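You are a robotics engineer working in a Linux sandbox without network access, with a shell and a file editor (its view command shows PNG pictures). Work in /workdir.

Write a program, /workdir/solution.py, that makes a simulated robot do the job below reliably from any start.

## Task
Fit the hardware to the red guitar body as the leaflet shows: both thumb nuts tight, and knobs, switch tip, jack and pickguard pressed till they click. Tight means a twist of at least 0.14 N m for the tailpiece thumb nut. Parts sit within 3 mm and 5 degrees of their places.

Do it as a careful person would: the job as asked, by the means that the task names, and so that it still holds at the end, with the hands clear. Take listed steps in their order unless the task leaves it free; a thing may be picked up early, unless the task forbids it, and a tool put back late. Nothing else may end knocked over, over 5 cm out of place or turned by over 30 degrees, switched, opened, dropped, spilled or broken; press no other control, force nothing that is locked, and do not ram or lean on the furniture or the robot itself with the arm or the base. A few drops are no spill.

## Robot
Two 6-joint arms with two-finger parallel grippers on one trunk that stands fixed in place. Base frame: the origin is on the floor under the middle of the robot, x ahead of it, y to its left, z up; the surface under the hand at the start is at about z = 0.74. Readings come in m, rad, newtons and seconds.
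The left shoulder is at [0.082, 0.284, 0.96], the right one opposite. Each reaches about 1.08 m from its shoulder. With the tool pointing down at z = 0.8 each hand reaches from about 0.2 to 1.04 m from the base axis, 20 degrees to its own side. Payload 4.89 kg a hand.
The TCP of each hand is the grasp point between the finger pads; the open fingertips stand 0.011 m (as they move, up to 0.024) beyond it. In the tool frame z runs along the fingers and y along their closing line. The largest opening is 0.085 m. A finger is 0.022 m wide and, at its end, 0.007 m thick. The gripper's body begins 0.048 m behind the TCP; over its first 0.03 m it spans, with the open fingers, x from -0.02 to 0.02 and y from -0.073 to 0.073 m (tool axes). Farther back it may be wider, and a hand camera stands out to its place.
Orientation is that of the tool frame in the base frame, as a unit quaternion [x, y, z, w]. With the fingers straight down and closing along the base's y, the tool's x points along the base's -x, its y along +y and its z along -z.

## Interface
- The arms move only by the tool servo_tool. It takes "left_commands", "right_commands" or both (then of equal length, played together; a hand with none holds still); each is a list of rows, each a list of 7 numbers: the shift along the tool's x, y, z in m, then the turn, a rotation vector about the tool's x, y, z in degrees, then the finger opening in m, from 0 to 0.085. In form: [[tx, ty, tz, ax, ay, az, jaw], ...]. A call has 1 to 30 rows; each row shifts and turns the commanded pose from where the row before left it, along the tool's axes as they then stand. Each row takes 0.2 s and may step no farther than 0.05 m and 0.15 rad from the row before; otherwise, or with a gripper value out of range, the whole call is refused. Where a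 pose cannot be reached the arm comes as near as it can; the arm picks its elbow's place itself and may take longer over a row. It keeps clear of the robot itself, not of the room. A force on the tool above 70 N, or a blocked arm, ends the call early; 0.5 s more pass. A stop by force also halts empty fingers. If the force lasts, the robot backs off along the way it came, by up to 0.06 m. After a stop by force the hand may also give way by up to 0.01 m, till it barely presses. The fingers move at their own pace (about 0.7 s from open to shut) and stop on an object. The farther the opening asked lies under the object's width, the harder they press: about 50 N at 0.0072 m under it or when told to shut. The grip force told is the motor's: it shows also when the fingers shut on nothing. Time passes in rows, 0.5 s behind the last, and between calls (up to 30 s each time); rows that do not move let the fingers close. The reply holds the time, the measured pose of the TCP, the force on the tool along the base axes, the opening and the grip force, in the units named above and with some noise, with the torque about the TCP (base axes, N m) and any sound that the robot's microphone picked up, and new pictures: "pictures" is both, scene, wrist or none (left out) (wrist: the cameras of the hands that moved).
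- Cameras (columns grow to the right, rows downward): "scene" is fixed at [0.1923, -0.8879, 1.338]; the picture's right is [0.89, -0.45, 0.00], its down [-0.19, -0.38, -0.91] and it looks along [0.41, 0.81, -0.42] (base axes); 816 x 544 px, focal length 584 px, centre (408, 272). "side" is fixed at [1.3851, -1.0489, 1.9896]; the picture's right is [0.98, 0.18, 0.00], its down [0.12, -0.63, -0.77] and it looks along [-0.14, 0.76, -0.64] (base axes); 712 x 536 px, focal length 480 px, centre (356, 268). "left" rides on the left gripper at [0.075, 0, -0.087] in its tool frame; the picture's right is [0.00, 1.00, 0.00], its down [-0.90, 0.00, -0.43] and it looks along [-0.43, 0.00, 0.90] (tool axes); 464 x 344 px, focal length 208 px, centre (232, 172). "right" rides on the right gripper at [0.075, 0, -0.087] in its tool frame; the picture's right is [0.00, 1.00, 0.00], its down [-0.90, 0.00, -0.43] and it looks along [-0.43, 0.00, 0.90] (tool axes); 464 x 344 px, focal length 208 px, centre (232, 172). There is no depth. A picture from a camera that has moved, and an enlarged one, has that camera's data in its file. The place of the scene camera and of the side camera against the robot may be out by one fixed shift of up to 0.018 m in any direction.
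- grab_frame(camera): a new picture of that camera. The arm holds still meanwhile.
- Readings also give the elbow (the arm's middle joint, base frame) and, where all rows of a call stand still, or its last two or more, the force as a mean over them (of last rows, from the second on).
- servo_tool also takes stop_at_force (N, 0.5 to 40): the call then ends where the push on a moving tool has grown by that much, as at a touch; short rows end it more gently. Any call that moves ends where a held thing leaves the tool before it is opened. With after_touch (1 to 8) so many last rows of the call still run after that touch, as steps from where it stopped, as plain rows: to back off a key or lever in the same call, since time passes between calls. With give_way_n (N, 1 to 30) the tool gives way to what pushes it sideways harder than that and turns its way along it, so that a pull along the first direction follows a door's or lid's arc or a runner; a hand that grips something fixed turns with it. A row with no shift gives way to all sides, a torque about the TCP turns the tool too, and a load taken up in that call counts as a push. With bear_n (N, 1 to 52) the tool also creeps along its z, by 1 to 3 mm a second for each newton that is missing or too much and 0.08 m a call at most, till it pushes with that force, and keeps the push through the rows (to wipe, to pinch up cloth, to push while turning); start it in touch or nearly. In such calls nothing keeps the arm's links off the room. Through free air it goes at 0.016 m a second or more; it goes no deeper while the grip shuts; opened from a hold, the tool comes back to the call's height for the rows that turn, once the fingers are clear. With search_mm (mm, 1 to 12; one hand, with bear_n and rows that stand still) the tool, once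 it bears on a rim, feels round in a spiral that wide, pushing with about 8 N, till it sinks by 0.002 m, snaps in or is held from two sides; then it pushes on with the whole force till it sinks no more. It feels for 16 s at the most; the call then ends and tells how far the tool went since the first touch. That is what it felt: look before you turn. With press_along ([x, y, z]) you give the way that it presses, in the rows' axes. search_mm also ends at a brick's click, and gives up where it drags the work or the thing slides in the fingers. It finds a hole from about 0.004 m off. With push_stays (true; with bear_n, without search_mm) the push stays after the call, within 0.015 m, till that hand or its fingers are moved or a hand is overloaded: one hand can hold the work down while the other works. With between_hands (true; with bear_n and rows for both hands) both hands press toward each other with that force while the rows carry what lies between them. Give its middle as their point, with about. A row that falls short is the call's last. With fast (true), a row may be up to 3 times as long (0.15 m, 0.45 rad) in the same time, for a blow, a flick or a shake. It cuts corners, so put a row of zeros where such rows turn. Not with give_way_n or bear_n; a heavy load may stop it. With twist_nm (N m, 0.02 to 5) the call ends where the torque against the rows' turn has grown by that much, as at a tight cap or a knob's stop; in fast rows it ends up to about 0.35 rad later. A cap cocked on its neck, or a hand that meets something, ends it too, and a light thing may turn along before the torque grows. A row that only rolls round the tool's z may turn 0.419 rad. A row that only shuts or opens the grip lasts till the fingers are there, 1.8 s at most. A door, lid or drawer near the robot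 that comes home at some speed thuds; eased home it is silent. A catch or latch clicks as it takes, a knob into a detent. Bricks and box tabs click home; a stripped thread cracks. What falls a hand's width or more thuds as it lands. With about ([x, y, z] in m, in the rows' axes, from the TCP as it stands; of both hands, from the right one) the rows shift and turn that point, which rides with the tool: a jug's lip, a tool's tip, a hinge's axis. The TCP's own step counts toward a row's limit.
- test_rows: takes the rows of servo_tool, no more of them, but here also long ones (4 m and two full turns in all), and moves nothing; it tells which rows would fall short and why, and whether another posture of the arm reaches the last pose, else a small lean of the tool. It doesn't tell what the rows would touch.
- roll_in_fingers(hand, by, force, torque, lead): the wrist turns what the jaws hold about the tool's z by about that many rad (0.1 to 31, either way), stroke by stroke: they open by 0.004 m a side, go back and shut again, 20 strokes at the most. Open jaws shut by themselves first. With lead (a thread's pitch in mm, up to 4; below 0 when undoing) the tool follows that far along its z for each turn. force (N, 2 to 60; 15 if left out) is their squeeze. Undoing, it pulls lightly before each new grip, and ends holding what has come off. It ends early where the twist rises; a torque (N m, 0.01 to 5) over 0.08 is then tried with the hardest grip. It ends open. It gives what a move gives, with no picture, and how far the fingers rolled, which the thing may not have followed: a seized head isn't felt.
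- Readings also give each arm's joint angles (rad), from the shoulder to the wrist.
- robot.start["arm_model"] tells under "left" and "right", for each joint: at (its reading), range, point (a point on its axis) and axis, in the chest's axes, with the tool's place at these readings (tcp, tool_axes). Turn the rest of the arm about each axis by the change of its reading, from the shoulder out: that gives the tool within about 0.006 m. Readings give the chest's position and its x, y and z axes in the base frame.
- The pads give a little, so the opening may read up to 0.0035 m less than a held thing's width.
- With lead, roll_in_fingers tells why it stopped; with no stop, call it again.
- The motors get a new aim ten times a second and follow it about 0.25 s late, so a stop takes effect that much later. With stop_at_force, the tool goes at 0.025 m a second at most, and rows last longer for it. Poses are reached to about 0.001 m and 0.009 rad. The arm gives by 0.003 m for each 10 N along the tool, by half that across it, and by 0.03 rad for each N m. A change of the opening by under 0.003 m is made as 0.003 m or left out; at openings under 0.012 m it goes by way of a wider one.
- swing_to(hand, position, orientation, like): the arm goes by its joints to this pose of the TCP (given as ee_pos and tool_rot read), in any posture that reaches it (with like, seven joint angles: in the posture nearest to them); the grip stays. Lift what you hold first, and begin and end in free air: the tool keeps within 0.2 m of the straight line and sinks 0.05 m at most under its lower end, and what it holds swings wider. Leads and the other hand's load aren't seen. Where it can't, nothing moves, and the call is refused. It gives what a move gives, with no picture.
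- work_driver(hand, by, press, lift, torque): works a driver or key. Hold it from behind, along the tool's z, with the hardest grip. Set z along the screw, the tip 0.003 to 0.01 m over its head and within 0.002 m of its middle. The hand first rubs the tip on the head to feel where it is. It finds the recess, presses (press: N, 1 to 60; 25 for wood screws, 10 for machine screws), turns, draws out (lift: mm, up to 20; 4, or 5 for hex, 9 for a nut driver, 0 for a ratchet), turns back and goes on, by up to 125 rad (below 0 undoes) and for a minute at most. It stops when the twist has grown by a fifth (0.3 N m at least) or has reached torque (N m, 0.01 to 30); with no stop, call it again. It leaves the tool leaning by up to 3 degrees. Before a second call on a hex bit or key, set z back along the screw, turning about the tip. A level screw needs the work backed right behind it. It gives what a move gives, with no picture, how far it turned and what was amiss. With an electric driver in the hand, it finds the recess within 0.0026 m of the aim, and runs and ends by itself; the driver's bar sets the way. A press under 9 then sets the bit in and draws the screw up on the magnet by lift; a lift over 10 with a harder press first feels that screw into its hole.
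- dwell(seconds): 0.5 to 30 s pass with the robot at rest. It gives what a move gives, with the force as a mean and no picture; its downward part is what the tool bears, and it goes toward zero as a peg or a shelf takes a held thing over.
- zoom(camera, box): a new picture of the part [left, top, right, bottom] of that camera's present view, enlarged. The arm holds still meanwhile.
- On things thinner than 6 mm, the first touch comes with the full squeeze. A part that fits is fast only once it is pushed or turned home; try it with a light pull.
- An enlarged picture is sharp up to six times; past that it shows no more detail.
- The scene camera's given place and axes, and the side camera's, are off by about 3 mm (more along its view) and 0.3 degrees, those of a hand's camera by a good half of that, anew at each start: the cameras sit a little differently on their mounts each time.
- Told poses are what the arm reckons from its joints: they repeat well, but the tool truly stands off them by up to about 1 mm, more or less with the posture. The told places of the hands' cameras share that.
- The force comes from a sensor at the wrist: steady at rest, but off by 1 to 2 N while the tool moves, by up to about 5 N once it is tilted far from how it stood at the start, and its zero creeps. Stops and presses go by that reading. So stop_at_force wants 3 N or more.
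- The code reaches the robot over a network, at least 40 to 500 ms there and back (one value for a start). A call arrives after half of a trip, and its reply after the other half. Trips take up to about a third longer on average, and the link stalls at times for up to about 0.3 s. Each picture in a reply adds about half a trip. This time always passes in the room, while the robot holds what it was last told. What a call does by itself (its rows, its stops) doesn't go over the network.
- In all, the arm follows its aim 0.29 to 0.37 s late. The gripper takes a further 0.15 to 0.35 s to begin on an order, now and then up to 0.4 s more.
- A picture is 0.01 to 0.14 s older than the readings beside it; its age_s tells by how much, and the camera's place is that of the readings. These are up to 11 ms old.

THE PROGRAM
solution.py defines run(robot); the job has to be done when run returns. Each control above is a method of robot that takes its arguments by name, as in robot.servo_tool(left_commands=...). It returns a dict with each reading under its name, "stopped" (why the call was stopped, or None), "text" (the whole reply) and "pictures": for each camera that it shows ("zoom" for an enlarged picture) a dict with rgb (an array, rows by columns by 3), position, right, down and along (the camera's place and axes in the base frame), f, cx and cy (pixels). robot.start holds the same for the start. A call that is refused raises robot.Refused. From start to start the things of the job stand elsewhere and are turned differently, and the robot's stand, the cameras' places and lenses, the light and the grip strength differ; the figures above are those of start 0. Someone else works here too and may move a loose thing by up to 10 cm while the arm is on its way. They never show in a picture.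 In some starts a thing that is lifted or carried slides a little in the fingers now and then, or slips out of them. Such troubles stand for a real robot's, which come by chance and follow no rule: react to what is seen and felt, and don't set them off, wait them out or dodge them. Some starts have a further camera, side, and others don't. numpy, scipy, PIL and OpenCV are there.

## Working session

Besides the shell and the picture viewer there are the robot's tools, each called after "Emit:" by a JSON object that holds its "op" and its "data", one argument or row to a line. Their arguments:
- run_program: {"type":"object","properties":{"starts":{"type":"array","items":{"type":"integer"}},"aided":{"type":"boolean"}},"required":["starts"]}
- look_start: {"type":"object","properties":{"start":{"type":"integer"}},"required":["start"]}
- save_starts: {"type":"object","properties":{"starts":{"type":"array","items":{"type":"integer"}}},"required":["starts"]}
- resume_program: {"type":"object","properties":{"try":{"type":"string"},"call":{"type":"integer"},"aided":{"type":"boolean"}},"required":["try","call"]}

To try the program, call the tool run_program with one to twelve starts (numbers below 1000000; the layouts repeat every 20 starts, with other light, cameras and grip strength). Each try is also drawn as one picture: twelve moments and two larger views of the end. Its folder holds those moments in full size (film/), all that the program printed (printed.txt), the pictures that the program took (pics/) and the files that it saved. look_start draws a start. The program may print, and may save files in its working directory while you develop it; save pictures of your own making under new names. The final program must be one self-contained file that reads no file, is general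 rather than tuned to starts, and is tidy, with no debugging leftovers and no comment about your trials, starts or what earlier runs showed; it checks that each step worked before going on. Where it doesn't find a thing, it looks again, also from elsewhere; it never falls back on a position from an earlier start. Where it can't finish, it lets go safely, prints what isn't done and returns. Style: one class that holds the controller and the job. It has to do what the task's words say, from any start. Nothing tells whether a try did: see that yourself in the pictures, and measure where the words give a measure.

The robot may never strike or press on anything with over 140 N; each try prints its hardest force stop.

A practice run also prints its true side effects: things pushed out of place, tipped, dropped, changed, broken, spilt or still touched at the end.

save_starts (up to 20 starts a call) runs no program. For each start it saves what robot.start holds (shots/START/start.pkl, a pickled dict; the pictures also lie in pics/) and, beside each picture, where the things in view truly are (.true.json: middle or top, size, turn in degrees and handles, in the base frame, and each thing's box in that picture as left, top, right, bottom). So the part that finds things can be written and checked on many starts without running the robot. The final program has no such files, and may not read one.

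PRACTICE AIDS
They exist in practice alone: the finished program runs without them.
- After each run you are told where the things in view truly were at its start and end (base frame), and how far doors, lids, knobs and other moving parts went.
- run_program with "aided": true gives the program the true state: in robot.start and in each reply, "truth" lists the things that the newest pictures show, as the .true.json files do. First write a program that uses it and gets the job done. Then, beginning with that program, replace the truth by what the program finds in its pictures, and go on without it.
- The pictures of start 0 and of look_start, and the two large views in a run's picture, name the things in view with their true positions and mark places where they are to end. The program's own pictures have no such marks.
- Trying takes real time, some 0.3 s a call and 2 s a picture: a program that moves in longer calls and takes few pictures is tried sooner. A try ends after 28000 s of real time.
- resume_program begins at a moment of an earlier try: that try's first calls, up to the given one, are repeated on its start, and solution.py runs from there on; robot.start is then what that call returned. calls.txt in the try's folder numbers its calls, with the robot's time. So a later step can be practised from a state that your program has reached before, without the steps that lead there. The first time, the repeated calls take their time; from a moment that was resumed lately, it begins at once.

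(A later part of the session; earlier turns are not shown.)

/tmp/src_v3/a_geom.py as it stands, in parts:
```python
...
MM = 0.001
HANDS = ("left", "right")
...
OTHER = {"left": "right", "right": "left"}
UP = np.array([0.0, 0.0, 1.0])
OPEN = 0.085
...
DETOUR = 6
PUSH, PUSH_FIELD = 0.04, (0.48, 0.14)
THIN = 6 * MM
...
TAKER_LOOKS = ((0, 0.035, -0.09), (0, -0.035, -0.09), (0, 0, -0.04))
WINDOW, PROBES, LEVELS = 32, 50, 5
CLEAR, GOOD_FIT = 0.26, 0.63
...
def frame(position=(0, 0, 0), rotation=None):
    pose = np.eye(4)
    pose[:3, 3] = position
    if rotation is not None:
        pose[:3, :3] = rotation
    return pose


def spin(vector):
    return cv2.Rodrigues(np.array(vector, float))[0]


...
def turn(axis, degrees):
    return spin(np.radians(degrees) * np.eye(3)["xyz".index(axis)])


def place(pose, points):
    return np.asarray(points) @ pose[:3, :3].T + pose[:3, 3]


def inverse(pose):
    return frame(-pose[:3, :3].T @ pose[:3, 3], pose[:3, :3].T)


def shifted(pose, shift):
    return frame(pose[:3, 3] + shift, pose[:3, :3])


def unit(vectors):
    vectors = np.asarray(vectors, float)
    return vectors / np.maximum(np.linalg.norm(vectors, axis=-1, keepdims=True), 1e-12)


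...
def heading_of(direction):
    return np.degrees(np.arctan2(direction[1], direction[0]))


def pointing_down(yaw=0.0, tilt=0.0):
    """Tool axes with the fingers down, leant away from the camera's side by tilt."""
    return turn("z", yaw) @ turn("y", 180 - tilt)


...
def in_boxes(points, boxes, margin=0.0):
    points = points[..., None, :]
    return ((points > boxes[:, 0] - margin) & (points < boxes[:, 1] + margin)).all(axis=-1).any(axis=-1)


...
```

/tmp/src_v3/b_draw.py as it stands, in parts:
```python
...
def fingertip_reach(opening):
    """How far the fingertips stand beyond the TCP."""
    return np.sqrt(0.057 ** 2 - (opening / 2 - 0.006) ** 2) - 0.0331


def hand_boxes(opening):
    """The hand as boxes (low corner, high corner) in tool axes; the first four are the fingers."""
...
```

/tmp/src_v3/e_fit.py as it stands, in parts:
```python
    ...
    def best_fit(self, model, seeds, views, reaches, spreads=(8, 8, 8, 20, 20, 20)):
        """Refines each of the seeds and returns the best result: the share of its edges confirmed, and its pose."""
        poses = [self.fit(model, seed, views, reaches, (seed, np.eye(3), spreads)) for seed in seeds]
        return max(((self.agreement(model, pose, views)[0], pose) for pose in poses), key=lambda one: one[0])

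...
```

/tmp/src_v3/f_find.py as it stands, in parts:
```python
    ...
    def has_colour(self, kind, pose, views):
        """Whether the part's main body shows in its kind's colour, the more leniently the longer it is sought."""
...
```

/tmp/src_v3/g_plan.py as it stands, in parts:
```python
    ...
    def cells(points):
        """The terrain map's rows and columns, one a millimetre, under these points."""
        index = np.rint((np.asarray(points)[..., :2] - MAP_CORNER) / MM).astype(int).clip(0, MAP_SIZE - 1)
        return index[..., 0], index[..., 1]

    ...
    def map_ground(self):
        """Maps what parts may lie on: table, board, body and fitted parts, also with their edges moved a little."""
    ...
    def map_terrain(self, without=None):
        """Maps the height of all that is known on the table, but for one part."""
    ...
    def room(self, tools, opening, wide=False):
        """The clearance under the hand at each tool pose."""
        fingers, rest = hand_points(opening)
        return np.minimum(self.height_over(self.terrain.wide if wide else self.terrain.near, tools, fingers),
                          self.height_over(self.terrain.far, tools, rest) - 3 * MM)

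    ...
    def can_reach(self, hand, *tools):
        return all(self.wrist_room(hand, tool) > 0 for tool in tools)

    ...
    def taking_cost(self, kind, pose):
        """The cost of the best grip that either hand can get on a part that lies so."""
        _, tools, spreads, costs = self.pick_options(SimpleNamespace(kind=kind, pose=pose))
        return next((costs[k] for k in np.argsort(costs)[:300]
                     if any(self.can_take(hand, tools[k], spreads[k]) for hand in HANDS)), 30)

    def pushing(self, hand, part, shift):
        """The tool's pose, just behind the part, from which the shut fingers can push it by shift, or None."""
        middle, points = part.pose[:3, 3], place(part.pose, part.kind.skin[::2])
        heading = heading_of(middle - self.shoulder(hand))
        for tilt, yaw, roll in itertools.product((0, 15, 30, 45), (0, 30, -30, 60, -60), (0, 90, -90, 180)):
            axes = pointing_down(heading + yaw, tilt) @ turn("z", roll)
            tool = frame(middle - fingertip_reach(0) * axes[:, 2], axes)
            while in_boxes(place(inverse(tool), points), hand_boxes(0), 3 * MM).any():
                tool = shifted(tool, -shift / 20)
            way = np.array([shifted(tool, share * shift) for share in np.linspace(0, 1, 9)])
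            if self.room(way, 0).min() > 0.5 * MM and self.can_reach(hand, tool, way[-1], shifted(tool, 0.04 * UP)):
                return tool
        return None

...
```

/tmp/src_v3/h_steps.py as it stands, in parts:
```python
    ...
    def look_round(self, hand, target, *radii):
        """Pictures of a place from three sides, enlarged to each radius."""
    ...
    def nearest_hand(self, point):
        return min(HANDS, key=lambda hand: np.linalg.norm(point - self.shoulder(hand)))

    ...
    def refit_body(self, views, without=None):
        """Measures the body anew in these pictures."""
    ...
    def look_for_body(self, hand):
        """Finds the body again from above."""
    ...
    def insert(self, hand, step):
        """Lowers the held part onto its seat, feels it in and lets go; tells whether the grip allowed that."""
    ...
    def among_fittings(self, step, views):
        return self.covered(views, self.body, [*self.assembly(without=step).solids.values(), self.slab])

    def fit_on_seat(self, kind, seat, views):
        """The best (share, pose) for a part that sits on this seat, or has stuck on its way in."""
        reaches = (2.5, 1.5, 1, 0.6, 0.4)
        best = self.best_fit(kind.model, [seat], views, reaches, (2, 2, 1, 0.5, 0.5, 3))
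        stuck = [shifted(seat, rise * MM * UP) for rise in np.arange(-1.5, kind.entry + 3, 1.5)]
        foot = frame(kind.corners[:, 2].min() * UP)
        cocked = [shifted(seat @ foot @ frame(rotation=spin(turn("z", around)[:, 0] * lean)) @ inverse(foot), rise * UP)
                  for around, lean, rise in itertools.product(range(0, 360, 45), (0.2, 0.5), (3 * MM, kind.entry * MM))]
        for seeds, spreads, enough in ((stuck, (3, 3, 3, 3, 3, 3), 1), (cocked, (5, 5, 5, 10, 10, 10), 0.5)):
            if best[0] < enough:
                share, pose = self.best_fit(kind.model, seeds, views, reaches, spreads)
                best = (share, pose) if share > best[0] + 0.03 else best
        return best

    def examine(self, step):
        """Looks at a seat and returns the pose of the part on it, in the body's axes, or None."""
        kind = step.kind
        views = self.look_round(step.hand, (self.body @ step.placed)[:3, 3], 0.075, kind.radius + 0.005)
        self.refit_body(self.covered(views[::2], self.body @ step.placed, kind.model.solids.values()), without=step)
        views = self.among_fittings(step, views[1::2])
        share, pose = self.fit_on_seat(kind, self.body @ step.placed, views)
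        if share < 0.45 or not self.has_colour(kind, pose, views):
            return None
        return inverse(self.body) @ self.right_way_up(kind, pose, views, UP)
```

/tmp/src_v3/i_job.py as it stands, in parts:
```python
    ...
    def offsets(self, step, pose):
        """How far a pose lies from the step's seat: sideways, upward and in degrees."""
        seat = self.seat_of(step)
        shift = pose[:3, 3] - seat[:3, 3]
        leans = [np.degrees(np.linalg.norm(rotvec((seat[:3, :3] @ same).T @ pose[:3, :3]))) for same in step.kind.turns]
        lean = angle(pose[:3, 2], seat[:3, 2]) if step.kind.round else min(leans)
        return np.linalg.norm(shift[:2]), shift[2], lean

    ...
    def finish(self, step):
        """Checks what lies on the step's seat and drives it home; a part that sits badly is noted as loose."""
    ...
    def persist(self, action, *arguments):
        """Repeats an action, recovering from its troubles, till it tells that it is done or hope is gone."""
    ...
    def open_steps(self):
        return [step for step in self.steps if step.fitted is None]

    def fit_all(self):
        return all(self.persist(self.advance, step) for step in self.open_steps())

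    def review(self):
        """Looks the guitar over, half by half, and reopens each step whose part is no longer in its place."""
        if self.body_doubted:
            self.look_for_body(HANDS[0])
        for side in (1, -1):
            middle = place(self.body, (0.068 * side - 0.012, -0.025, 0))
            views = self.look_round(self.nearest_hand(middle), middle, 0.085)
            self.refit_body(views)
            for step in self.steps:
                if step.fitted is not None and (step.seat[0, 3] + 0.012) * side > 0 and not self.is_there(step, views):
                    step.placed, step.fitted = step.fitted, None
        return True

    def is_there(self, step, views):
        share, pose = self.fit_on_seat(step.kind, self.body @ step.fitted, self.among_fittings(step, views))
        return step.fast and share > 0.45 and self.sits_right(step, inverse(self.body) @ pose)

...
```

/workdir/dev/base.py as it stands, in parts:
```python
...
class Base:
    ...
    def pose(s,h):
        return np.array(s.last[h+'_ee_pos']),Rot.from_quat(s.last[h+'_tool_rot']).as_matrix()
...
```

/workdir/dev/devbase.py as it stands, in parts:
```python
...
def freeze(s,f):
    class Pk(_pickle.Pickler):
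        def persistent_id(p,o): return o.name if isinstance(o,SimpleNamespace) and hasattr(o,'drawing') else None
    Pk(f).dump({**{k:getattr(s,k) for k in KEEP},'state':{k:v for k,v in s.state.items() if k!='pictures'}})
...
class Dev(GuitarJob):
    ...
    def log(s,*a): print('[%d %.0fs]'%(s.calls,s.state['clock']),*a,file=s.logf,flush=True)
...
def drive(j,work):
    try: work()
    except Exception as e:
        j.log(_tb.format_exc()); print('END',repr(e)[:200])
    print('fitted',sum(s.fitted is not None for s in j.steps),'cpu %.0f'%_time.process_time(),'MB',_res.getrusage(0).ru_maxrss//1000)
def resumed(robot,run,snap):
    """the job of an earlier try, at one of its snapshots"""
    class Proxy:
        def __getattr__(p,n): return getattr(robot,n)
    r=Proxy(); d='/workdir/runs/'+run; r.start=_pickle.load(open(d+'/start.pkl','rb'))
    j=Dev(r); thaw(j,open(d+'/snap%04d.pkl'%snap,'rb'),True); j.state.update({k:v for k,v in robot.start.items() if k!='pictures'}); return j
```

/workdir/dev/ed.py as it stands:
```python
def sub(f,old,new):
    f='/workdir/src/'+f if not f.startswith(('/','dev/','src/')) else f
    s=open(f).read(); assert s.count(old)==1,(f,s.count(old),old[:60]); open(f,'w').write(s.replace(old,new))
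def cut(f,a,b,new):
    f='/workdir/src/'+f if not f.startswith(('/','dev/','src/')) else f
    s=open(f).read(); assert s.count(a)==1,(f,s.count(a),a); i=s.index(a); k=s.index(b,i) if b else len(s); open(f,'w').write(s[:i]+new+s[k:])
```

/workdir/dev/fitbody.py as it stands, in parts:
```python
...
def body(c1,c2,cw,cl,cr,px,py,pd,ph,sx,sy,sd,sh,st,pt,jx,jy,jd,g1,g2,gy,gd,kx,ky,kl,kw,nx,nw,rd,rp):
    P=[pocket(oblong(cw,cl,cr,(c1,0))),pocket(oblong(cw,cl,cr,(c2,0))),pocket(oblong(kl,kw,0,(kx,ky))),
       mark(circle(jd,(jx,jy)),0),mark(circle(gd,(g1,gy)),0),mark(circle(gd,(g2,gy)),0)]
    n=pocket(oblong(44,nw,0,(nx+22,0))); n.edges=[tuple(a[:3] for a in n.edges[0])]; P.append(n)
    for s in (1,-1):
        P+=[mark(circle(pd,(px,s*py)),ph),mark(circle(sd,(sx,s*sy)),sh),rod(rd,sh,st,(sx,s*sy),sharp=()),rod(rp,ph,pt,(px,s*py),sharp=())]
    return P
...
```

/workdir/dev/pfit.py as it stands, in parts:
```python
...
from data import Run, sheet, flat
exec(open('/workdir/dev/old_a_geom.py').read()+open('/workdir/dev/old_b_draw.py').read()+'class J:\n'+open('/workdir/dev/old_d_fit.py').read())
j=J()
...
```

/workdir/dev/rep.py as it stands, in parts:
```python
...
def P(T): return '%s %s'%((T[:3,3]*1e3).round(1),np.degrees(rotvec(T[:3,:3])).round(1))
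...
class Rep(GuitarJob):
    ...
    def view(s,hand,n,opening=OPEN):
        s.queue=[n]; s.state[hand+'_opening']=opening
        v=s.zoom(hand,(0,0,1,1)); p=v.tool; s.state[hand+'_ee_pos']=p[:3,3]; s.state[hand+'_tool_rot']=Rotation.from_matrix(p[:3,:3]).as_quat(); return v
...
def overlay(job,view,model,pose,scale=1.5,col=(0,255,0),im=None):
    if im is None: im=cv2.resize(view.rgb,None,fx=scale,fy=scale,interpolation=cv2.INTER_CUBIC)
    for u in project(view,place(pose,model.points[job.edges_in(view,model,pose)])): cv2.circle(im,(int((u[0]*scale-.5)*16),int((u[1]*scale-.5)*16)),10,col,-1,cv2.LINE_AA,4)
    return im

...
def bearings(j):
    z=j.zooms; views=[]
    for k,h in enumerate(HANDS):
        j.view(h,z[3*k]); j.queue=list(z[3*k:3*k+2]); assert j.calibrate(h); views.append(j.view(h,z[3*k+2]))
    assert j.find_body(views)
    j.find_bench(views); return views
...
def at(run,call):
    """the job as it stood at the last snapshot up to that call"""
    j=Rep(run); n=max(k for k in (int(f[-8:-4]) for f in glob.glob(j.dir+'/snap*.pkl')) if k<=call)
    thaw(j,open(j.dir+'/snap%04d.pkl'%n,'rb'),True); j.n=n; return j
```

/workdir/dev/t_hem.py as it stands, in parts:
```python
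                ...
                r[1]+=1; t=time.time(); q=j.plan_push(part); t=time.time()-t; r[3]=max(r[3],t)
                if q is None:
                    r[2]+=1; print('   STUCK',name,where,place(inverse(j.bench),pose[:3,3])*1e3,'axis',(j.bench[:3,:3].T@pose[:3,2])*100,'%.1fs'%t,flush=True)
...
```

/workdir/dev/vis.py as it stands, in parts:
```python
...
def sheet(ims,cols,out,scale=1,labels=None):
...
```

```bash
cd /workdir && python3 - <<'EOF'
import sys; sys.path.insert(0,'dev')
from ed import *
sub('a_geom.py','PUSH, PUSH_FIELD = 0.04, (0.48, 0.14)','PUSH, PUSH_FIELD = 0.04, np.array([(-0.55, -0.21), (0.55, 0.3)])')
cut('g_plan.py','    def pushing(self, hand, part, shift):',None,'''    def pushing(self, part, shift):
        """Yields the tool poses, just behind the part, from which the shut fingers have room to push it by shift."""
        points, boxes = place(part.pose, part.kind.skin[::len(part.kind.skin) // 200 + 1]), hand_boxes(0)
        leans = [np.eye(3)] + [spin(turn("z", around)[:, 0] * np.radians(tilt))
                               for tilt in (15, 30, 45) for around in range(0, 360, 45)]
        middles = part.pose[:3, 3] + np.outer((0, 4, -4, 8, -8), np.cross(UP, unit(shift)) * MM)
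        for lean, roll in itertools.product(leans, (90, -90, 0, 180)):
            axes, tools = lean @ pointing_down(heading_of(shift) + roll), []
            for middle in middles:
                tool = frame(middle - fingertip_reach(0) * axes[:, 2], axes)
                while in_boxes(place(inverse(tool), points), boxes, 3 * MM).any():
                    tool = shifted(tool, -shift / 20)
                tools.append(tool)
            ways = np.array([shifted(tool, share * shift) for tool in tools for share in np.linspace(0, 1, 6)])
            yield from itertools.compress(tools, self.room(ways, 0).reshape(len(tools), -1).min(axis=1) > 0.5 * MM)

    def plan_push(self, part):
        """The hand, its first pose and the shift of a push that leaves the part easier to take, or None.

        No push takes a part farther out toward the table's edges than the field allows, or than it lies already.
        """
        self.map_terrain(without=part)
        points, options = place(part.pose, part.kind.skin), []
        start = place(inverse(self.bench), part.pose[:3, 3])[:2]
        low, high = PUSH_FIELD + [[part.kind.radius], [-part.kind.radius]]
        for move in (turn("z", around) @ (PUSH, 0, 0) for around in range(0, 360, 10)):
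            shift, end = self.bench[:3, :3] @ move, start + move[:2]
            way = points + np.linspace(0, 1, 9)[:, None, None] * shift
            caught = (way[..., 2] < self.terrain.near[self.cells(way)] - 2.5 * MM).sum(axis=1)
            inside = (end > np.minimum(low, start) - MM) & (end < np.maximum(high, start) + MM)
            if caught.max() <= caught[0] + 2 and inside.all():
                cost = self.taking_cost(part.kind, shifted(part.pose, shift))
                options.append((cost + 10 * np.linalg.norm(end), shift))
        nearest = self.nearest_hand(part.pose[:3, 3])
        for _, shift in sorted(options, key=lambda option: option[0]):
            for tool, hand in ((tool, hand) for tool in self.pushing(part, shift) for hand in (nearest, OTHER[nearest])):
                if self.can_reach(hand, tool, shifted(tool, shift), shifted(tool, 0.04 * UP)):
                    return hand, tool, shift
        return None
''')
EOF
sed -i "s/                if q is None:/                if q: print('   push',q[0],'lean %.0f'%angle(q[1][:3,2],-UP),j.bench[:3,:3].T@q[2]*1e3,'then cost %.1f'%j.taking_cost(kind,shifted(pose,q[2])),'%.1fs'%t,flush=True)\n                if q is None:/" dev/t_hem.py
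(OMP_NUM_THREADS=1 timeout 570 python3 dev/t_hem.py 042_start440 14 1 "switch tip" > /tmp/hem_a.txt 2>&1 &  OMP_NUM_THREADS=1 timeout 570 python3 dev/t_hem.py 041_start443 14 2 "thumb nut,jack" > /tmp/hem_b.txt 2>&1; wait); cat /tmp/hem_a.txt /tmp/hem_b.txt
```

```text
   push left lean 0 [39.4 -6.9 -0. ] then cost 3.6 0.3s
switch tip near n, no grip, stuck, max t [14.   1.   0.   0.3]
   push left lean 0 [39.4  6.9 -0. ] then cost 3.6 19.5s
   push right lean 0 [39.4  6.9 -0. ] then cost 8.3 17.4s
   push right lean 0 [39.4  6.9 -0. ] then cost 5.0 15.5s
   push right lean 0 [-39.4   6.9   0. ] then cost 3.7 16.1s
   push left lean 0 [-39.4   6.9   0. ] then cost 3.0 14.2s
   push right lean 0 [39.4  6.9 -0. ] then cost 4.9 15.4s
   push right lean 0 [39.4  6.9 -0. ] then cost 7.0 14.8s
switch tip far n, no grip, stuck, max t [14.   7.   0.  19.5]
   push left lean 30 [-13.7  37.6   0. ] then cost 1.9 4.6s
   push left lean 30 [-13.7  37.6   0. ] then cost 1.9 3.6s
switch tip side n, no grip, stuck, max t [14.   2.   0.   4.6]
   push left lean 30 [-20.   34.6   0. ] then cost 3.5 14.0s
   push right lean 0 [30.6 25.7 -0. ] then cost 2.9 7.2s
   STUCK switch tip body [166.9 -43.4 -32.1] axis [28.7 95.8 -0. ] 11.0s
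   push left lean 30 [-34.6  20.    0. ] then cost 2.7 10.1s
   push right lean 0 [13.7 37.6  0. ] then cost 1.7 2.2s
   push right lean 0 [ 37.6 -13.7  -0. ] then cost 2.9 14.7s
   push right lean 30 [-30.6  25.7   0. ] then cost 1.3 12.1s
switch tip body n, no grip, stuck, max t [14.   7.   1.  14.7]
   STUCK switch tip fixture [ 324.2 -107.1  -32.1] axis [ 97.4 -22.8   0. ] 11.4s
switch tip fixture n, no grip, stuck, max t [13.   1.   1.  11.4]
thumb nut near n, no grip, stuck, max t [14.  0.  0.  0.]
thumb nut far n, no grip, stuck, max t [14.  0.  0.  0.]
thumb nut side n, no grip, stuck, max t [14.  0.  0.  0.]
   STUCK thumb nut body [158.4 -52.8 -32.5] axis [   0.    0. -100.] 14.5s
   push right lean 0 [  6.9 -39.4   0. ] then cost 1.3 5.2s
   push left lean 0 [ 25.7 -30.6   0. ] then cost 1.3 4.5s
   push right lean 45 [13.7 37.6 -0. ] then cost 3.8 19.0s
   STUCK thumb nut body [183.   23.5 -27.4] axis [-88.5  46.6   0. ] 20.6s
thumb nut body n, no grip, stuck, max t [14.   5.   2.  20.6]
   STUCK thumb nut fixture [ 326.6 -103.5  -32.5] axis [ -0.  -0. 100.] 6.6s
   STUCK thumb nut fixture [ 324.2 -136.4  -32.5] axis [ -0.  -0. 100.] 11.8s
thumb nut fixture n, no grip, stuck, max t [11.   2.   2.  11.8]
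jack near n, no grip, stuck, max t [14.  0.  0.  0.]
jack far n, no grip, stuck, max t [12.  0.  0.  0.]
jack side n, no grip, stuck, max t [13.  0.  0.  0.]
   push left lean 45 [-13.7  37.6  -0. ] then cost 4.3 21.5s
   push right lean 15 [ 20.  -34.6   0. ] then cost 3.5 6.6s
   push left lean 0 [ 20.  -34.6   0. ] then cost 3.5 5.6s
jack body n, no grip, stuck, max t [14.   3.   0.  21.5]
jack fixture n, no grip, stuck, max t [14.  0.  0.  0.]
```

```bash
cd /workdir && python3 - <<'EOF'
import sys; sys.path.insert(0,'dev')
from ed import *
sub('a_geom.py','WINDOW, PROBES, LEVELS','REVIEW_SPOTS = np.array([(55, -45, 0), (-69, -89, 0), (-85, -10, 0)]) * MM\nWINDOW, PROBES, LEVELS')
cut('i_job.py','    def review(self):','    def is_there','''    def review(self):
        """Looks the guitar over, spot by spot, and reopens each step whose part is no longer in its place."""
        if self.body_doubted:
            self.look_for_body(HANDS[0])
        for number, middle in enumerate(place(self.body, REVIEW_SPOTS)):
            views = self.look_round(self.nearest_hand(middle), middle, 0.085)
            self.refit_body(views)
            for step in self.steps:
                here = np.linalg.norm(REVIEW_SPOTS - step.seat[:3, 3], axis=1).argmin() == number
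                if here and step.fitted is not None and not self.is_there(step, views):
                    step.placed, step.fitted = step.fitted, None
        return True

''')
sub('h_steps.py','if share < 0.45 or not self.has_colour(kind, pose, views):','if share < 0.45 or not (step.fast or self.has_colour(kind, pose, views)):')
sub('g_plan.py','''            for tool, hand in ((tool, hand) for tool in self.pushing(part, shift) for hand in (nearest, OTHER[nearest])):
                if self.can_reach(hand, tool, shifted(tool, shift), shifted(tool, 0.04 * UP)):
                    return hand, tool, shift
''','''            for tool in self.pushing(part, shift):
                for hand in (nearest, OTHER[nearest]):
                    if self.can_reach(hand, tool, shifted(tool, shift), shifted(tool, 0.04 * UP)):
                        return hand, tool, shift
''')
EOF
cat > dev/t_snap.py <<'EOF'
exec(open('/workdir/dev/rep.py').read())
import shutil
j=Rep('042_start440'); bearings(j)
for s in j.steps[:11]: s.fitted=s.seat.copy(); s.fast=True; s.hand='left'
j.map_ground(); j.refit_body([j.view('right',n) for n in (750,753,756)])
j.calls=779; j.stale={'right'}; j.jaw={'left':OPEN,'right':0.016}
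freeze(j,open('/tmp/snap440.pkl','wb')); print(P(j.body))
EOF
OMP_NUM_THREADS=1 python3 dev/t_snap.py && mkdir -p runs/snap440 && cp /tmp/snap440.pkl runs/snap440/snap0779.pkl && cp shots/440/start.pkl runs/snap440/ && cat > dev/y7.py <<'EOF'
def run(robot):
    j=resumed(robot,'snap440',779)
    def work():
        j.fit_all(); j.persist(j.review)
        j.log('open',[s.kind.name for s in j.open_steps()])
        plate=j.steps[7]
        if plate.fitted is not None: plate.placed,plate.fitted=plate.fitted,None
        j.fit_all(); j.persist(j.stand_clear)
    drive(j,work)
EOF
./mk.sh y7; awk 'length>120' src/*.py | wc -l
```

```text
[734.9   2.1 788.4] [  0.    0.1 -89.7]
2585 solution.py
0
```

Emit:
{"op": "resume_program", "data": {
  "try": "042_start440",
  "call": 779
}}

```text
start 440: the program ran to its end; ended at 2089 s after 220 calls; force stops 0; side effects: none; picture: runs/044_start440/film.png
truly, at the start (base frame, m): cream bar pickup middle [0.781, 0.289, 0.761], turned 77.0 degrees; black bar pickup middle [0.912, 0.309, 0.757], turned 129.0 degrees; six-saddle bridge middle [0.568, 0.178, 0.755], turned 157.0 degrees; stop tailpiece middle [0.73, 0.373, 0.754], turned -145.0 degrees; control plate middle [0.83, -0.325, 0.764], turned -90.0 degrees; amber control knob middle [0.913, -0.309, 0.748], turned -95.0 degrees; amber control knob middle [0.786, -0.301, 0.757], turned 148.0 degrees; amber control knob middle [0.671, -0.26, 0.757], turned 97.0 degrees; tailpiece thumb nut middle [0.557, 0.262, 0.754], turned -98.0 degrees; tailpiece thumb nut middle [0.567, 0.403, 0.75], turned -175.0 degrees; switch tip middle [0.543, -0.395, 0.746], turned 133.0 degrees; output jack cup middle [0.577, -0.167, 0.762], turned 95.0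 degrees; raised pickguard middle [0.66, -0.421, 0.753], turned -55.0 degrees; blue patch plug middle [0.805, 0.432, 0.747], turned -90.0 degrees; blue patch plug middle [0.805, 0.474, 0.747], turned -90.0 degrees; guitar work board middle [0.715, -0.01, 0.752], turned -90.0 degrees
truly, at the end (base frame, m): cream bar pickup middle [0.735, -0.085, 0.784], turned 90.0 degrees; black bar pickup middle [0.735, 0.005, 0.784], turned 90.0 degrees; six-saddle bridge middle [0.735, 0.046, 0.798], turned -90.0 degrees; stop tailpiece middle [0.735, 0.089, 0.795], turned -90.0 degrees; control plate middle [0.645, 0.07, 0.788], turned -90.0 degrees; amber control knob middle [0.645, 0.049, 0.799], turned -172.0 degrees; amber control knob middle [0.645, 0.082, 0.799], turned -165.0 degrees; amber control knob middle [0.645, 0.115, 0.799], turned -176.0 degrees; tailpiece thumb nut middle [0.776, 0.089, 0.806], turned -126.0 degrees; tailpiece thumb nut middle [0.694, 0.089, 0.806], turned -64.0 degrees; switch tip middle [0.645, 0.02, 0.803], turned -144.0 degrees; output jack cup middle [0.715, 0.143, 0.783], turned 135.0 degrees; raised pickguard middle [0.664, -0.074, 0.788], turned -90.0 degrees
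fitted 13 cpu 65 MB 426
```

```bash
cd /workdir && cut -c1-200 runs/044_start440/log.txt
```

```text
[807 1677s] SURVEY ['right'] 20s pickguard [ 660. -421.  754.] t21 0.75/0.49; switch tip [ 547. -396.  747.] t60 0.76/0.38 | plugs 4 | missing []
[813 1707s] inspect switch tip [ 546.9 -395.5  746.4] tilt 90.1 share 0.82 rating 0.35 
[813 1707s] plan NONE
[813 1707s] PUSH right lean 0 [ 547.6 -420.8  770. ] [-13.6  37.6  -0. ]
[826 1739s] inspect switch tip [ 546.2 -369.2  746.5] tilt 89.6 share 0.80 rating 0.52 
[826 1739s] plan NONE
[826 1739s] PUSH right lean 0 [ 542.4 -394.2  770. ] [-6.8 39.4  0. ]
[839 1773s] inspect switch tip [ 545.3 -344.   746.8] tilt 89.3 share 0.84 rating 0.47 
[839 1773s] plan aside right cost 46.7 lean 46 grip lean 135 width 11.8 spread 16.0 in hand [ 3.   0.  25.9] [ 11.8 -43.9 -28.4] t 0
[842 1779s]   last look 0.91
[854 1802s]   held 0.82  [ 0.6 -0.   0.2] [ 0.1 -0.2  0.1] w 11.2
[858 1812s]   held 0.89  [ 0.1 -0.  -0.1] [-0.1  0.1 -0.1] w 11.2
[861 1820s]     let go F [-1.2 -2.5  0.8] w 11.2 sprang [0. 0. 0.]
[862 1822s] set down [ 612.4 -239.   755.1] tilt 90 lean 45
[868 1833s] inspect switch tip [ 612.2 -238.4  755.8] tilt 90.1 share 0.75 rating 0.42 
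[868 1833s] plan seat right cost 20.5 lean 60 grip lean 30 width 11.8 spread 26.0 in hand [-6.   0.  22.6] [161.1 -43.2 -43.2] t 0
[873 1846s]   last look 0.83
[885 1870s]   held 0.70 SLID [ 1.3 -0.1  0.4] [ 0.4  0.  -0.2] w 11.2
[893 1886s]   body 0.73 [ 0.6 -0.6  0.9] [ 0.1 -0.1 -0.1]
[894 1886s]   held 0.81  [-0.1  0.   0.2] [ 0.2 -0.4 -0.1] w 11.2
[898 1895s]     over [ 0.2 -0.4 11.5] F [ 1.4 -1.4 -0.3] w 11.2
[899 1898s]     felt [ 0.4 -0.5  3. ] F [ 2.2 -0.5 -0.1] w 11.2
[900 1901s]   > servo_tool heard: snap
[904 1908s]     pressed [ 0.7 -0.9  0.2] F [1.8 1.  4. ] w 11.2
[905 1910s]     let go F [1.8 1.  4. ] w 11.2 sprang [0. 0. 0.]
[915 1921s]   body 0.65 [-0.5  0.4 -0.6] [-0.1  0.  -0. ]
[915 1921s] EXAM switch tip ok share 0.65 aside 0.2 above 0.2 lean 0.2 fast 
[921 1932s] inspect pickguard [ 660.  -421.4  754.9] tilt 22.0 share 0.75 rating 0.51 
[921 1932s] plan seat right cost 7.6 lean 22 grip lean 0 width 41.8 spread 56.0 in hand [-28.   -3.4  27. ] [  -0. -180.   -0.] t 0
[924 1939s]   last look 0.89
[936 1962s]   held 0.80  [-0.2 -0.2  0.1] [ 0.1 -0.3 -0.8] w 41.6
[943 1973s]   body 0.84 [ 1.9  1.1 -0. ] [ 0.1 -0.1  0.2]
[944 1973s]   held 0.75  [0.1 0.  0. ] [-0.2 -0.  -0. ] w 41.6
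[948 1981s]     over [ 0.2  0.6 10.7] F [ 0.6 -0.2  0. ] w 41.6
[949 1984s]     felt [0.3 0.7 7.9] F [1.  0.1 0.7] w 41.6
[950 1986s]     felt [0.3 0.5 7.8] F [0.6 0.2 0.8] w 41.6
[951 1990s]   > servo_tool the right tool went since the first touch: [-0.0002, 0.0017, -0.0069] | stopped in row 10 (right hand): it sank and bears again, or is held from two sides
[951 1990s]     searched [-0.   2.2  0.7] F [ 0.6 -0.2  1.7] w 41.2
[954 1996s]     pressed [0.2 2.3 0.6] F [-0.2 -0.5  4.9] w 41.2
[955 1999s]   > servo_tool heard: snap
[959 2006s]     pressed [ 0.2  4.3 -6.2] F [3.1 2.  4.1] w 40.8
[960 2009s]     let go F [3.1 2.  4.1] w 40.8 sprang [0. 0. 0.]
[970 2021s]   body 0.70 [-1.9 -0.5 -0.2] [ 0.   0.  -0.3]
[970 2021s] EXAM pickguard ok share 0.84 aside 0.2 above -0.1 lean 0.6 fast 
[976 2032s]   body 0.70 [ 0.   0.  -0.2] [ 0. -0. -0.]
[976 2032s] REVIEW black pickup 0.83 [ 0.2 -0.   0.4] 
[976 2032s] REVIEW cream pickup 0.64 [0.2 0.5 0.8] 
[976 2032s] REVIEW pickguard 0.81 [0.2 0.  0.8] 
[983 2051s]   body 0.60 [ 0.2 -0.8 -1.2] [-0.1  0.   0. ]
[983 2051s] REVIEW control plate 0.83 [0.5 1.  4. ] 
[983 2051s] REVIEW knob 0.63 [0.3 0.9 0.1] 
[983 2051s] REVIEW knob 0.63 [0.4 1.  0.2] 
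[983 2051s] REVIEW knob 0.64 [0.5 1.1 0. ] 
[983 2051s] REVIEW switch tip 0.69 [0.5 1.2 0.2] 
[989 2065s]   body 0.66 [-0.1 -0.1 -0. ] [0. 0. 0.]
[989 2065s] REVIEW bridge 0.71 [0.4 0.5 0.7] 
[989 2065s] REVIEW tailpiece 0.67 [ 0.4 -0.   0.2] 
[989 2065s] REVIEW thumb nut 0.70 [ 0.1 -0.3  0.2] 
[989 2065s] REVIEW thumb nut 0.66 [ 0.2 -0.4  0. ] 
[989 2065s] REVIEW jack 0.76 [0.2 0.8 0.1] 
[989 2065s] open []
[998 2080s]   body 0.60 [-0.   0.2 -0. ] [ 0. -0. -0.]
[998 2080s] EXAM control plate ok share 0.80 aside 0.6 above 1.4 lean 3.6 fast 
```

```bash
cd /workdir && grep -h -E "(EXAM|REVIEW) control plate" runs/03*/log.txt runs/028*/log.txt | cut -c1-130 | tail -50; cat > dev/t_pl.py <<'EOF'
exec(open('/workdir/dev/rep.py').read())
j=Rep('042_start440'); bearings(j)
corr=j.correction
k=Rep('044_start440'); print(len(k.zooms),len(k.files),k.zooms[-20:],[os.path.basename(f) for f in list(k.files.values())[-3:]])
EOF
OMP_NUM_THREADS=1 python3 dev/t_pl.py; ls runs/044_start440 | tr '\n' ' '; ls runs/044_start440/pics | tail -5; tail -25 runs/044_start440/calls.txt | tr '\n' ';'
```

```text
[921 1900s] EXAM control plate ok share 0.78 aside 0.6 above 1.4 lean 0.6  
[1452 2898s] REVIEW control plate 0.79 [0.1 1.2 0.8] 
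[525 1110s] EXAM control plate ok share 0.79 aside 0.4 above 0.7 lean 0.5  
[898 1720s] REVIEW control plate 0.81 [0.5 0.4 0.5] 
[722 1285s] EXAM control plate ok share 0.78 aside 0.3 above 0.3 lean 0.5  
[1135 1978s] REVIEW control plate 0.78 [0.5 1.5 0.6] 
[488 1060s] EXAM control plate ok share 0.47 aside 0.6 above 6.9 lean 7.7  | truth d [ 0.1 12.9 -0.8] tilt 8
[536 1148s] EXAM control plate ok share 0.76 aside 0.4 above 0.4 lean 0.2  | truth d [-0.9  0.5  0.4] tilt 0
[866 1685s] REVIEW control plate 0.82 [0.4 1.5 0.5] 
[598 1259s] EXAM control plate ok share 0.82 aside 0.5 above 0.8 lean 1.0  | truth d [ 0.1 -0.3  1.6] tilt 0
[1330 2606s] REVIEW control plate 0.81 [0.8 0.8 0.9] 
[468 1055s] EXAM control plate ok share 0.82 aside 0.5 above 1.0 lean 0.8  | truth d [-0.2  0.9  1. ] tilt 0
[826 1664s] REVIEW control plate 0.80 [0.6 1.4 0.7] 
[498 1022s] EXAM control plate ok share 0.75 aside 0.1 above 0.1 lean 0.3  | truth d [1.5 0.9 1.8] tilt 0
[854 1623s] REVIEW control plate 0.79 [0.2 1.5 0.6] 
[976 1723s] EXAM control plate ok share 0.80 aside 0.5 above 0.9 lean 0.8  | truth d [0.1 0.8 1.7] tilt 0
[1384 2413s] REVIEW control plate 0.78 [0.3 1.  0.9] 
[550 1074s] EXAM control plate ok share 0.80 aside 0.2 above 0.4 lean 0.2  | truth d [0.3 0.3 1.4] tilt 0
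[881 1598s] REVIEW control plate 0.80 [ 0.4  3.5 10.1] REOPENED
[891 1621s] EXAM control plate ok share 0.83 aside 0.1 above 0.3 lean 0.2 fast | truth d [0.6 0.2 1.1] tilt 0
[904 1647s] REVIEW control plate 0.78 [0.3 0.8 0.2] 
[496 1231s] EXAM control plate ok share 0.76 aside 0.7 above 0.9 lean 1.2  | truth d [-1.  -1.1  1.8] tilt 0
[806 1825s] REVIEW control plate 0.79 [0.5 0.2 1.2] 
[618 1232s] EXAM control plate ok share 0.73 aside 0.5 above 0.7 lean 0.3  | truth d [-1.1 -0.3  1.4] tilt 0
[994 1862s] REVIEW control plate 0.76 [0.4 2.3 1.9] REOPENED
[1013 1902s] EXAM control plate ok share 0.62 aside 0.7 above 1.7 lean 0.9 fast | truth d [-1.  -0.4  2.4] tilt 0
[1044 1948s] REVIEW control plate 0.79 [0.4 1.8 1.1] 
378 79 [964, 966, 967, 969, 970, 972, 974, 976, 979, 981, 983, 985, 987, 989, 991, 992, 994, 995, 997, 998] ['1056_zoom.png', '1058_zoom.png', '1059_zoom.png']
calls.txt film film.png log.txt o0807_map.png o0813_insp_switch_tip.jpg o0826_insp_switch_tip.jpg o0839_insp_switch_tip.jpg o0854_held_switch_tip.jpg o0858_held_switch_tip.jpg o0868_insp_switch_tip.jpg o0885_held_switch_tip.jpg o0894_held_switch_tip.jpg o0915_exam_switch_tip.jpg o0921_insp_pickguard.jpg o0936_held_pickguard.jpg o0944_held_pickguard.jpg o0970_exam_pickguard.jpg o0998_exam_control_plate.jpg pics printed.txt snap0779.pkl snap0820.pkl snap0833.pkl snap0854.pkl snap0862.pkl snap0885.pkl snap0906.pkl snap0915.pkl snap0936.pkl snap0961.pkl snap0989.pkl solution.py start.pkl 980_zoom.png
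983_zoom.json
983_zoom.png
996_zoom.json
996_zoom.png
975 2032.0 s servo_tool;976 2032.3 s zoom;977 2042.0 s servo_tool;978 2046.4 s servo_tool;979 2046.7 s zoom;980 2048.8 s servo_tool;981 2049.1 s zoom;982 2051.2 s servo_tool;983 2051.5 s zoom;984 2060.3 s servo_tool;985 2060.6 s zoom;986 2062.9 s servo_tool;987 2063.2 s zoom;988 2065.4 s servo_tool;989 2065.7 s zoom;990 2074.4 s servo_tool;991 2074.7 s zoom;992 2075.1 s zoom;993 2077.2 s servo_tool;994 2077.5 s zoom;995 2078.1 s zoom;996 2080.1 s servo_tool;997 2080.4 s zoom;998 2080.8 s zoom;999 2088.7 s servo_tool;
```

```bash
cd /workdir && cat > dev/t_pl.py <<'EOF'
exec(open('/workdir/dev/rep.py').read())
j=at('044_start440',989)
fs=sorted(glob.glob(j.dir+'/pics/*_zoom.png'),key=lambda f:int(os.path.basename(f).split('_')[0]))
j.files=dict(zip(j.zooms[-len(fs):],fs))
plate=j.steps[7]
V=[j.view('left',n) for n in (991,992,994,995,997,998)]
vs=j.among_fittings(plate,V[1::2]); m=plate.kind.model
seat=j.body@plate.seat
ims=[]
for name,seed,sp in (('free',seat,(3,3,3,3,3,3)),('flat',seat,(2,2,1,.5,.5,3)),('flat+1',shifted(seat,1.5*MM*UP),(2,2,1,.5,.5,3))):
    sh,pose=j.best_fit(m,[seed],vs,(2.5,1.5,1,.6,.4),sp); print(name,'%.2f'%sh,P(inverse(seat)@pose))
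sh,pose=j.fit_on_seat(plate.kind,seat,vs); print('%.2f'%sh,P(inverse(seat)@pose))
ims=[overlay(j,v,m,pose) for v in vs]+[cv2.resize(v.rgb,None,fx=1.5,fy=1.5,interpolation=cv2.INTER_CUBIC) for v in vs]
sheet(ims,3,'/workdir/view/a.png',0.8)
# as it was first fitted in the unaided try
k=Rep('042_start440'); bearings(k)
import itertools
L=[l.split() for l in open(k.dir+'/calls.txt')]
s=''
for key,g in itertools.groupby(L,key=lambda l:l[-1]):
    g=list(g)
    if 470<int(g[0][0])<640: s+='%s:%s%d '%(g[0][0],key[0].upper() if key!='zoom' else 'z',len(g))
print(s)
EOF
OMP_NUM_THREADS=1 python3 dev/t_pl.py
```

```text
free 0.80 [ 0.3 -0.3  1.2] [ 3.5 -0.6 -0. ]
flat 0.77 [ 0.2 -0.2  0.7] [ 0.5 -0.1 -0. ]
flat+1 0.77 [ 0.2 -0.2  0.8] [ 0.6 -0.1 -0. ]
0.80 [ 0.3 -0.3  1.2] [ 3.6 -0.6 -0. ]
472:S2 474:z1 475:S1 476:z1 477:S1 478:z1 479:S2 481:z1 482:S11 493:z1 494:S5 499:z3 502:S16 518:z2 520:S1 521:z2 523:S1 524:z2 526:S1 527:z1 528:S1 529:z1 530:S1 531:z1 532:S2 534:z1 535:S11 546:z1 547:S5 552:z3 555:S10 565:z2 567:S1 568:z2 570:S1 571:z2 573:S1 574:z1 575:S1 576:z1 577:S1 578:z1 579:S2 581:z1 582:S11 593:z1 594:S5 599:z3 602:S12 614:z2 616:S1 617:z2 619:S1 620:z2 622:S1 623:z1 624:S1 625:z1 626:S1 627:z1 628:S2 630:z1 631:S11 
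```

View /workdir/view/a.png

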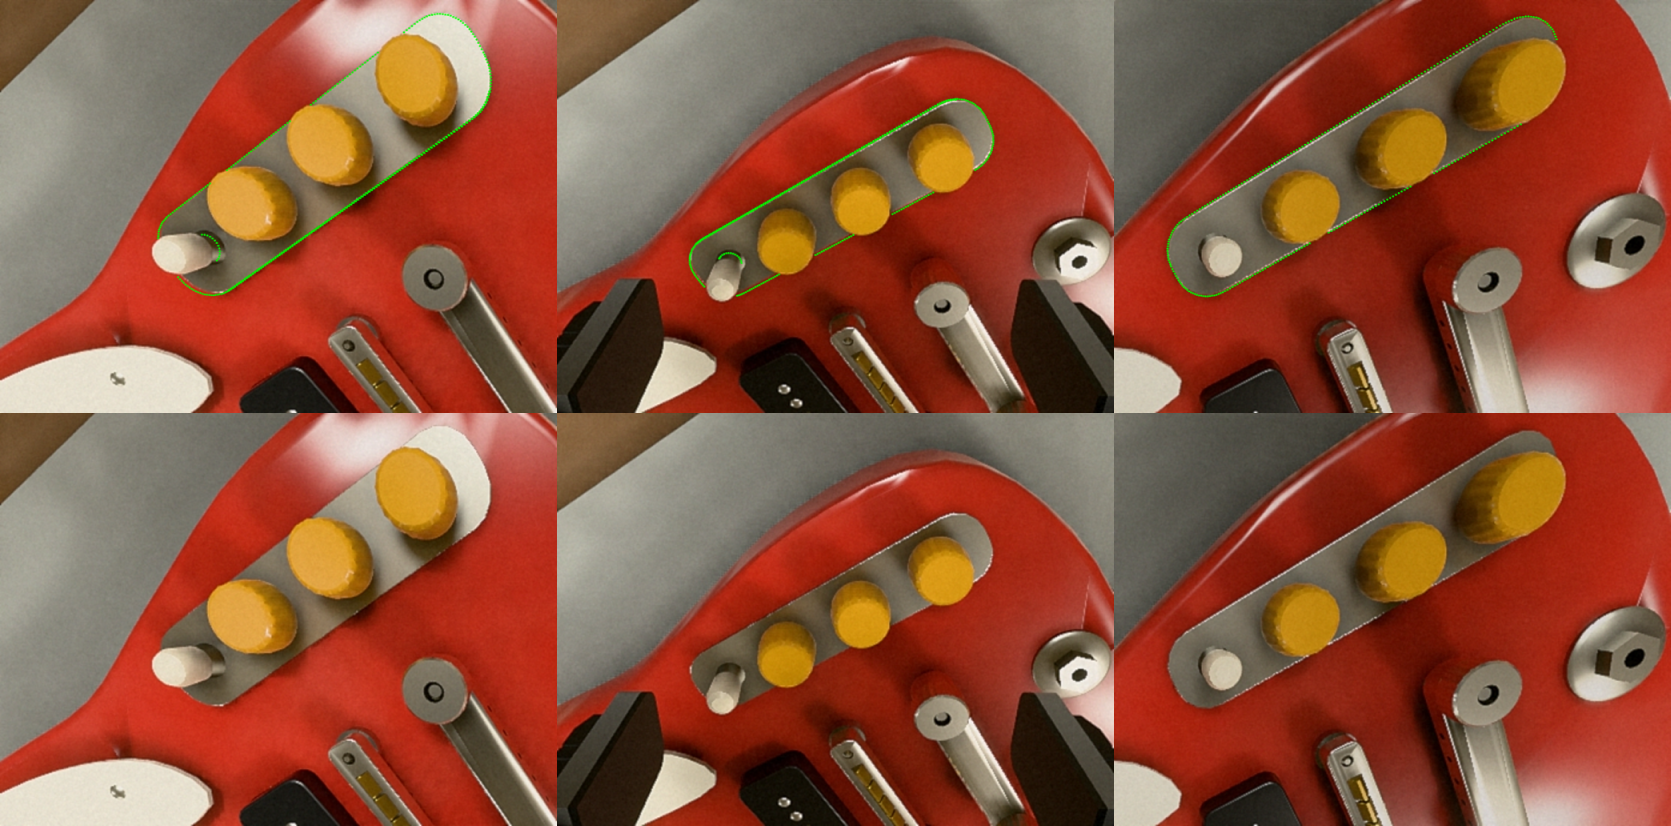

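```bash
cd /workdir && python3 - <<'EOF'
import sys; sys.path.insert(0,'dev')
from ed import *
sub('h_steps.py','''    def fit_on_seat(self, kind, seat, views):
        """The best (share, pose) for a part that sits on this seat, or has stuck on its way in."""
        reaches = (2.5, 1.5, 1, 0.6, 0.4)
''','''    def fit_on_seat(self, step, seat, views):
        """The best (share, pose) for the step's part, sitting on this seat or stuck on its way in.

        A part that has been seen or heard to go home counts as stuck only on clear evidence.
        """
        kind, reaches = step.kind, (2.5, 1.5, 1, 0.6, 0.4)
        margin = 0.1 if step.fast and not kind.screws else 0.03
''')
sub('h_steps.py','if share > best[0] + 0.03 else best','if share > best[0] + margin else best')
sub('h_steps.py','self.fit_on_seat(kind, self.body @ step.placed, views)','self.fit_on_seat(step, self.body @ step.placed, views)')
sub('i_job.py','self.fit_on_seat(step.kind, self.body','self.fit_on_seat(step, self.body')
EOF
grep -n "fit_on_seat" src/*.py
cat > dev/t_rv.py <<'EOF'
exec(open('/workdir/dev/rep.py').read())
def show(j,s,views):
    sh,pose=j.fit_on_seat(s,j.body@s.seat,j.among_fittings(s,views)); rel=inverse(j.body)@pose
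    print('  ',s.kind.name,'%.2f'%sh,np.array(j.offsets(s,rel))*[1e3,1e3,1],j.is_there(s,views))
j=at('044_start440',989)
fs=sorted(glob.glob(j.dir+'/pics/*_zoom.png'),key=lambda f:int(os.path.basename(f).split('_')[0]))
j.files=dict(zip(j.zooms[-len(fs):],fs))
for k,(h,ns) in enumerate((('right',(972,974,976)),('left',(979,981,983)),('left',(985,987,989)))):
    views=[j.view(h,n) for n in ns]; j.refit_body(views)
    for s in j.steps:
        if np.linalg.norm(REVIEW_SPOTS-s.seat[:3,3],axis=1).argmin()==k: show(j,s,views)
# the close look at the covered plate, through examine itself
for run,ns in (('042_start434',(930,931,933,934,936,937)),):
    j=Rep(run); bearings(j)
    for s in j.steps: s.fitted=s.seat.copy(); s.fast=True; s.hand='left'
    j.map_ground(); V=[j.view('left',n) for n in ns]; j.look_round=lambda *a:V
    p=j.steps[7]; p.placed,p.fitted=p.fitted,None; j.finish(p); print(run,'plate fitted',p.fitted is not None,np.array(j.offsets(p,p.fitted))*[1e3,1e3,1])
# a part that is really missing must still be noticed: review pictures from before the tip and guard were on
j=Rep('042_start440'); bearings(j)
for s in j.steps: s.fitted=s.seat.copy(); s.fast=True
views=[j.view('right',n) for n in (750,753,756)]
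j.steps[11].fitted=j.steps[12].fitted=None; j.refit_body(views)
for s in j.steps[7:]:
    s.fitted=s.seat.copy(); show(j,s,views)
    if s.kind.name in('switch tip','pickguard'): s.fitted=None
EOF
OMP_NUM_THREADS=1 python3 dev/t_rv.py; ./mk.sh && cp solution.py dev/final_v4.py && awk 'length>120' solution.py | wc -l; diff dev/final_v3.py solution.py | grep -c '^[<>]'
```

```text
src/h_steps.py:517:    def fit_on_seat(self, step, seat, views):
src/h_steps.py:541:        share, pose = self.fit_on_seat(step, self.body @ step.placed, views)
src/i_job.py:124:        share, pose = self.fit_on_seat(step, self.body @ step.fitted, self.among_fittings(step, views))
   black pickup 0.83 [ 0.2 -0.   0.4] True
   cream pickup 0.64 [0.2 0.5 0.8] True
   pickguard 0.81 [0.1 0.1 0.6] True
2442 solution.py
0
76
Traceback (most recent call last):
  File "/workdir/dev/t_rv.py", line 11, in <module>
    if np.linalg.norm(REVIEW_SPOTS-s.seat[:3,3],axis=1).argmin()==k: show(j,s,views)
                                                                     ~~~~^^^^^^^^^^^
  File "/workdir/dev/t_rv.py", line 4, in show
    print('  ',s.kind.name,'%.2f'%sh,np.array(j.offsets(s,rel))*[1e3,1e3,1],j.is_there(s,views))
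                                                                            ~~~~~~~~~~^^^^^^^^^
  File "<string>", line 2419, in is_there
ValueError: matmul: Input operand 1 does not have enough dimensions (has 0, gufunc core with signature (n?,k),(k,m?)->(n?,m?) requires 1)
```

```bash
cd /workdir && sed -i "s/^j=at('044_start440',989)/j=at('044_start440',989); j.steps[7].fitted=j.steps[7].placed/" dev/t_rv.py && OMP_NUM_THREADS=1 python3 dev/t_rv.py; cmp solution.py dev/final_v4.py && tail -4 solution.py
```

```text
   black pickup 0.83 [ 0.2 -0.   0.4] True
   cream pickup 0.64 [0.2 0.5 0.8] True
   pickguard 0.81 [0.1 0.1 0.6] True
   control plate 0.79 [0.4 0.5 0.7] True
   knob 0.63 [0.3 0.9 0.1] True
   knob 0.63 [0.4 1.  0.2] True
   knob 0.64 [0.5 1.1 0. ] True
   switch tip 0.69 [0.5 1.2 0. ] True
   bridge 0.71 [0.4 0.5 0.7] True
   tailpiece 0.67 [ 0.4 -0.   0.2] True
   thumb nut 0.70 [ 0.1 -0.3  0.2] True
   thumb nut 0.67 [ 0.2 -0.4  0. ] True
   jack 0.76 [0.2 0.8 0. ] True
042_start434 plate fitted True [0.2 0.1 0.9]
   control plate 0.79 [0.2 0.3 1. ] True
   knob 0.66 [0.3 0.8 0.6] True
   knob 0.67 [0.3 0.8 0.2] True
   knob 0.64 [0.3 0.4 0.3] True
   switch tip 0.24 [0.3 0.5 0. ] False
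   pickguard 0.25 [ 1.6 -0.1 19. ] False


def run(robot):
    GuitarJob(robot).work()
```

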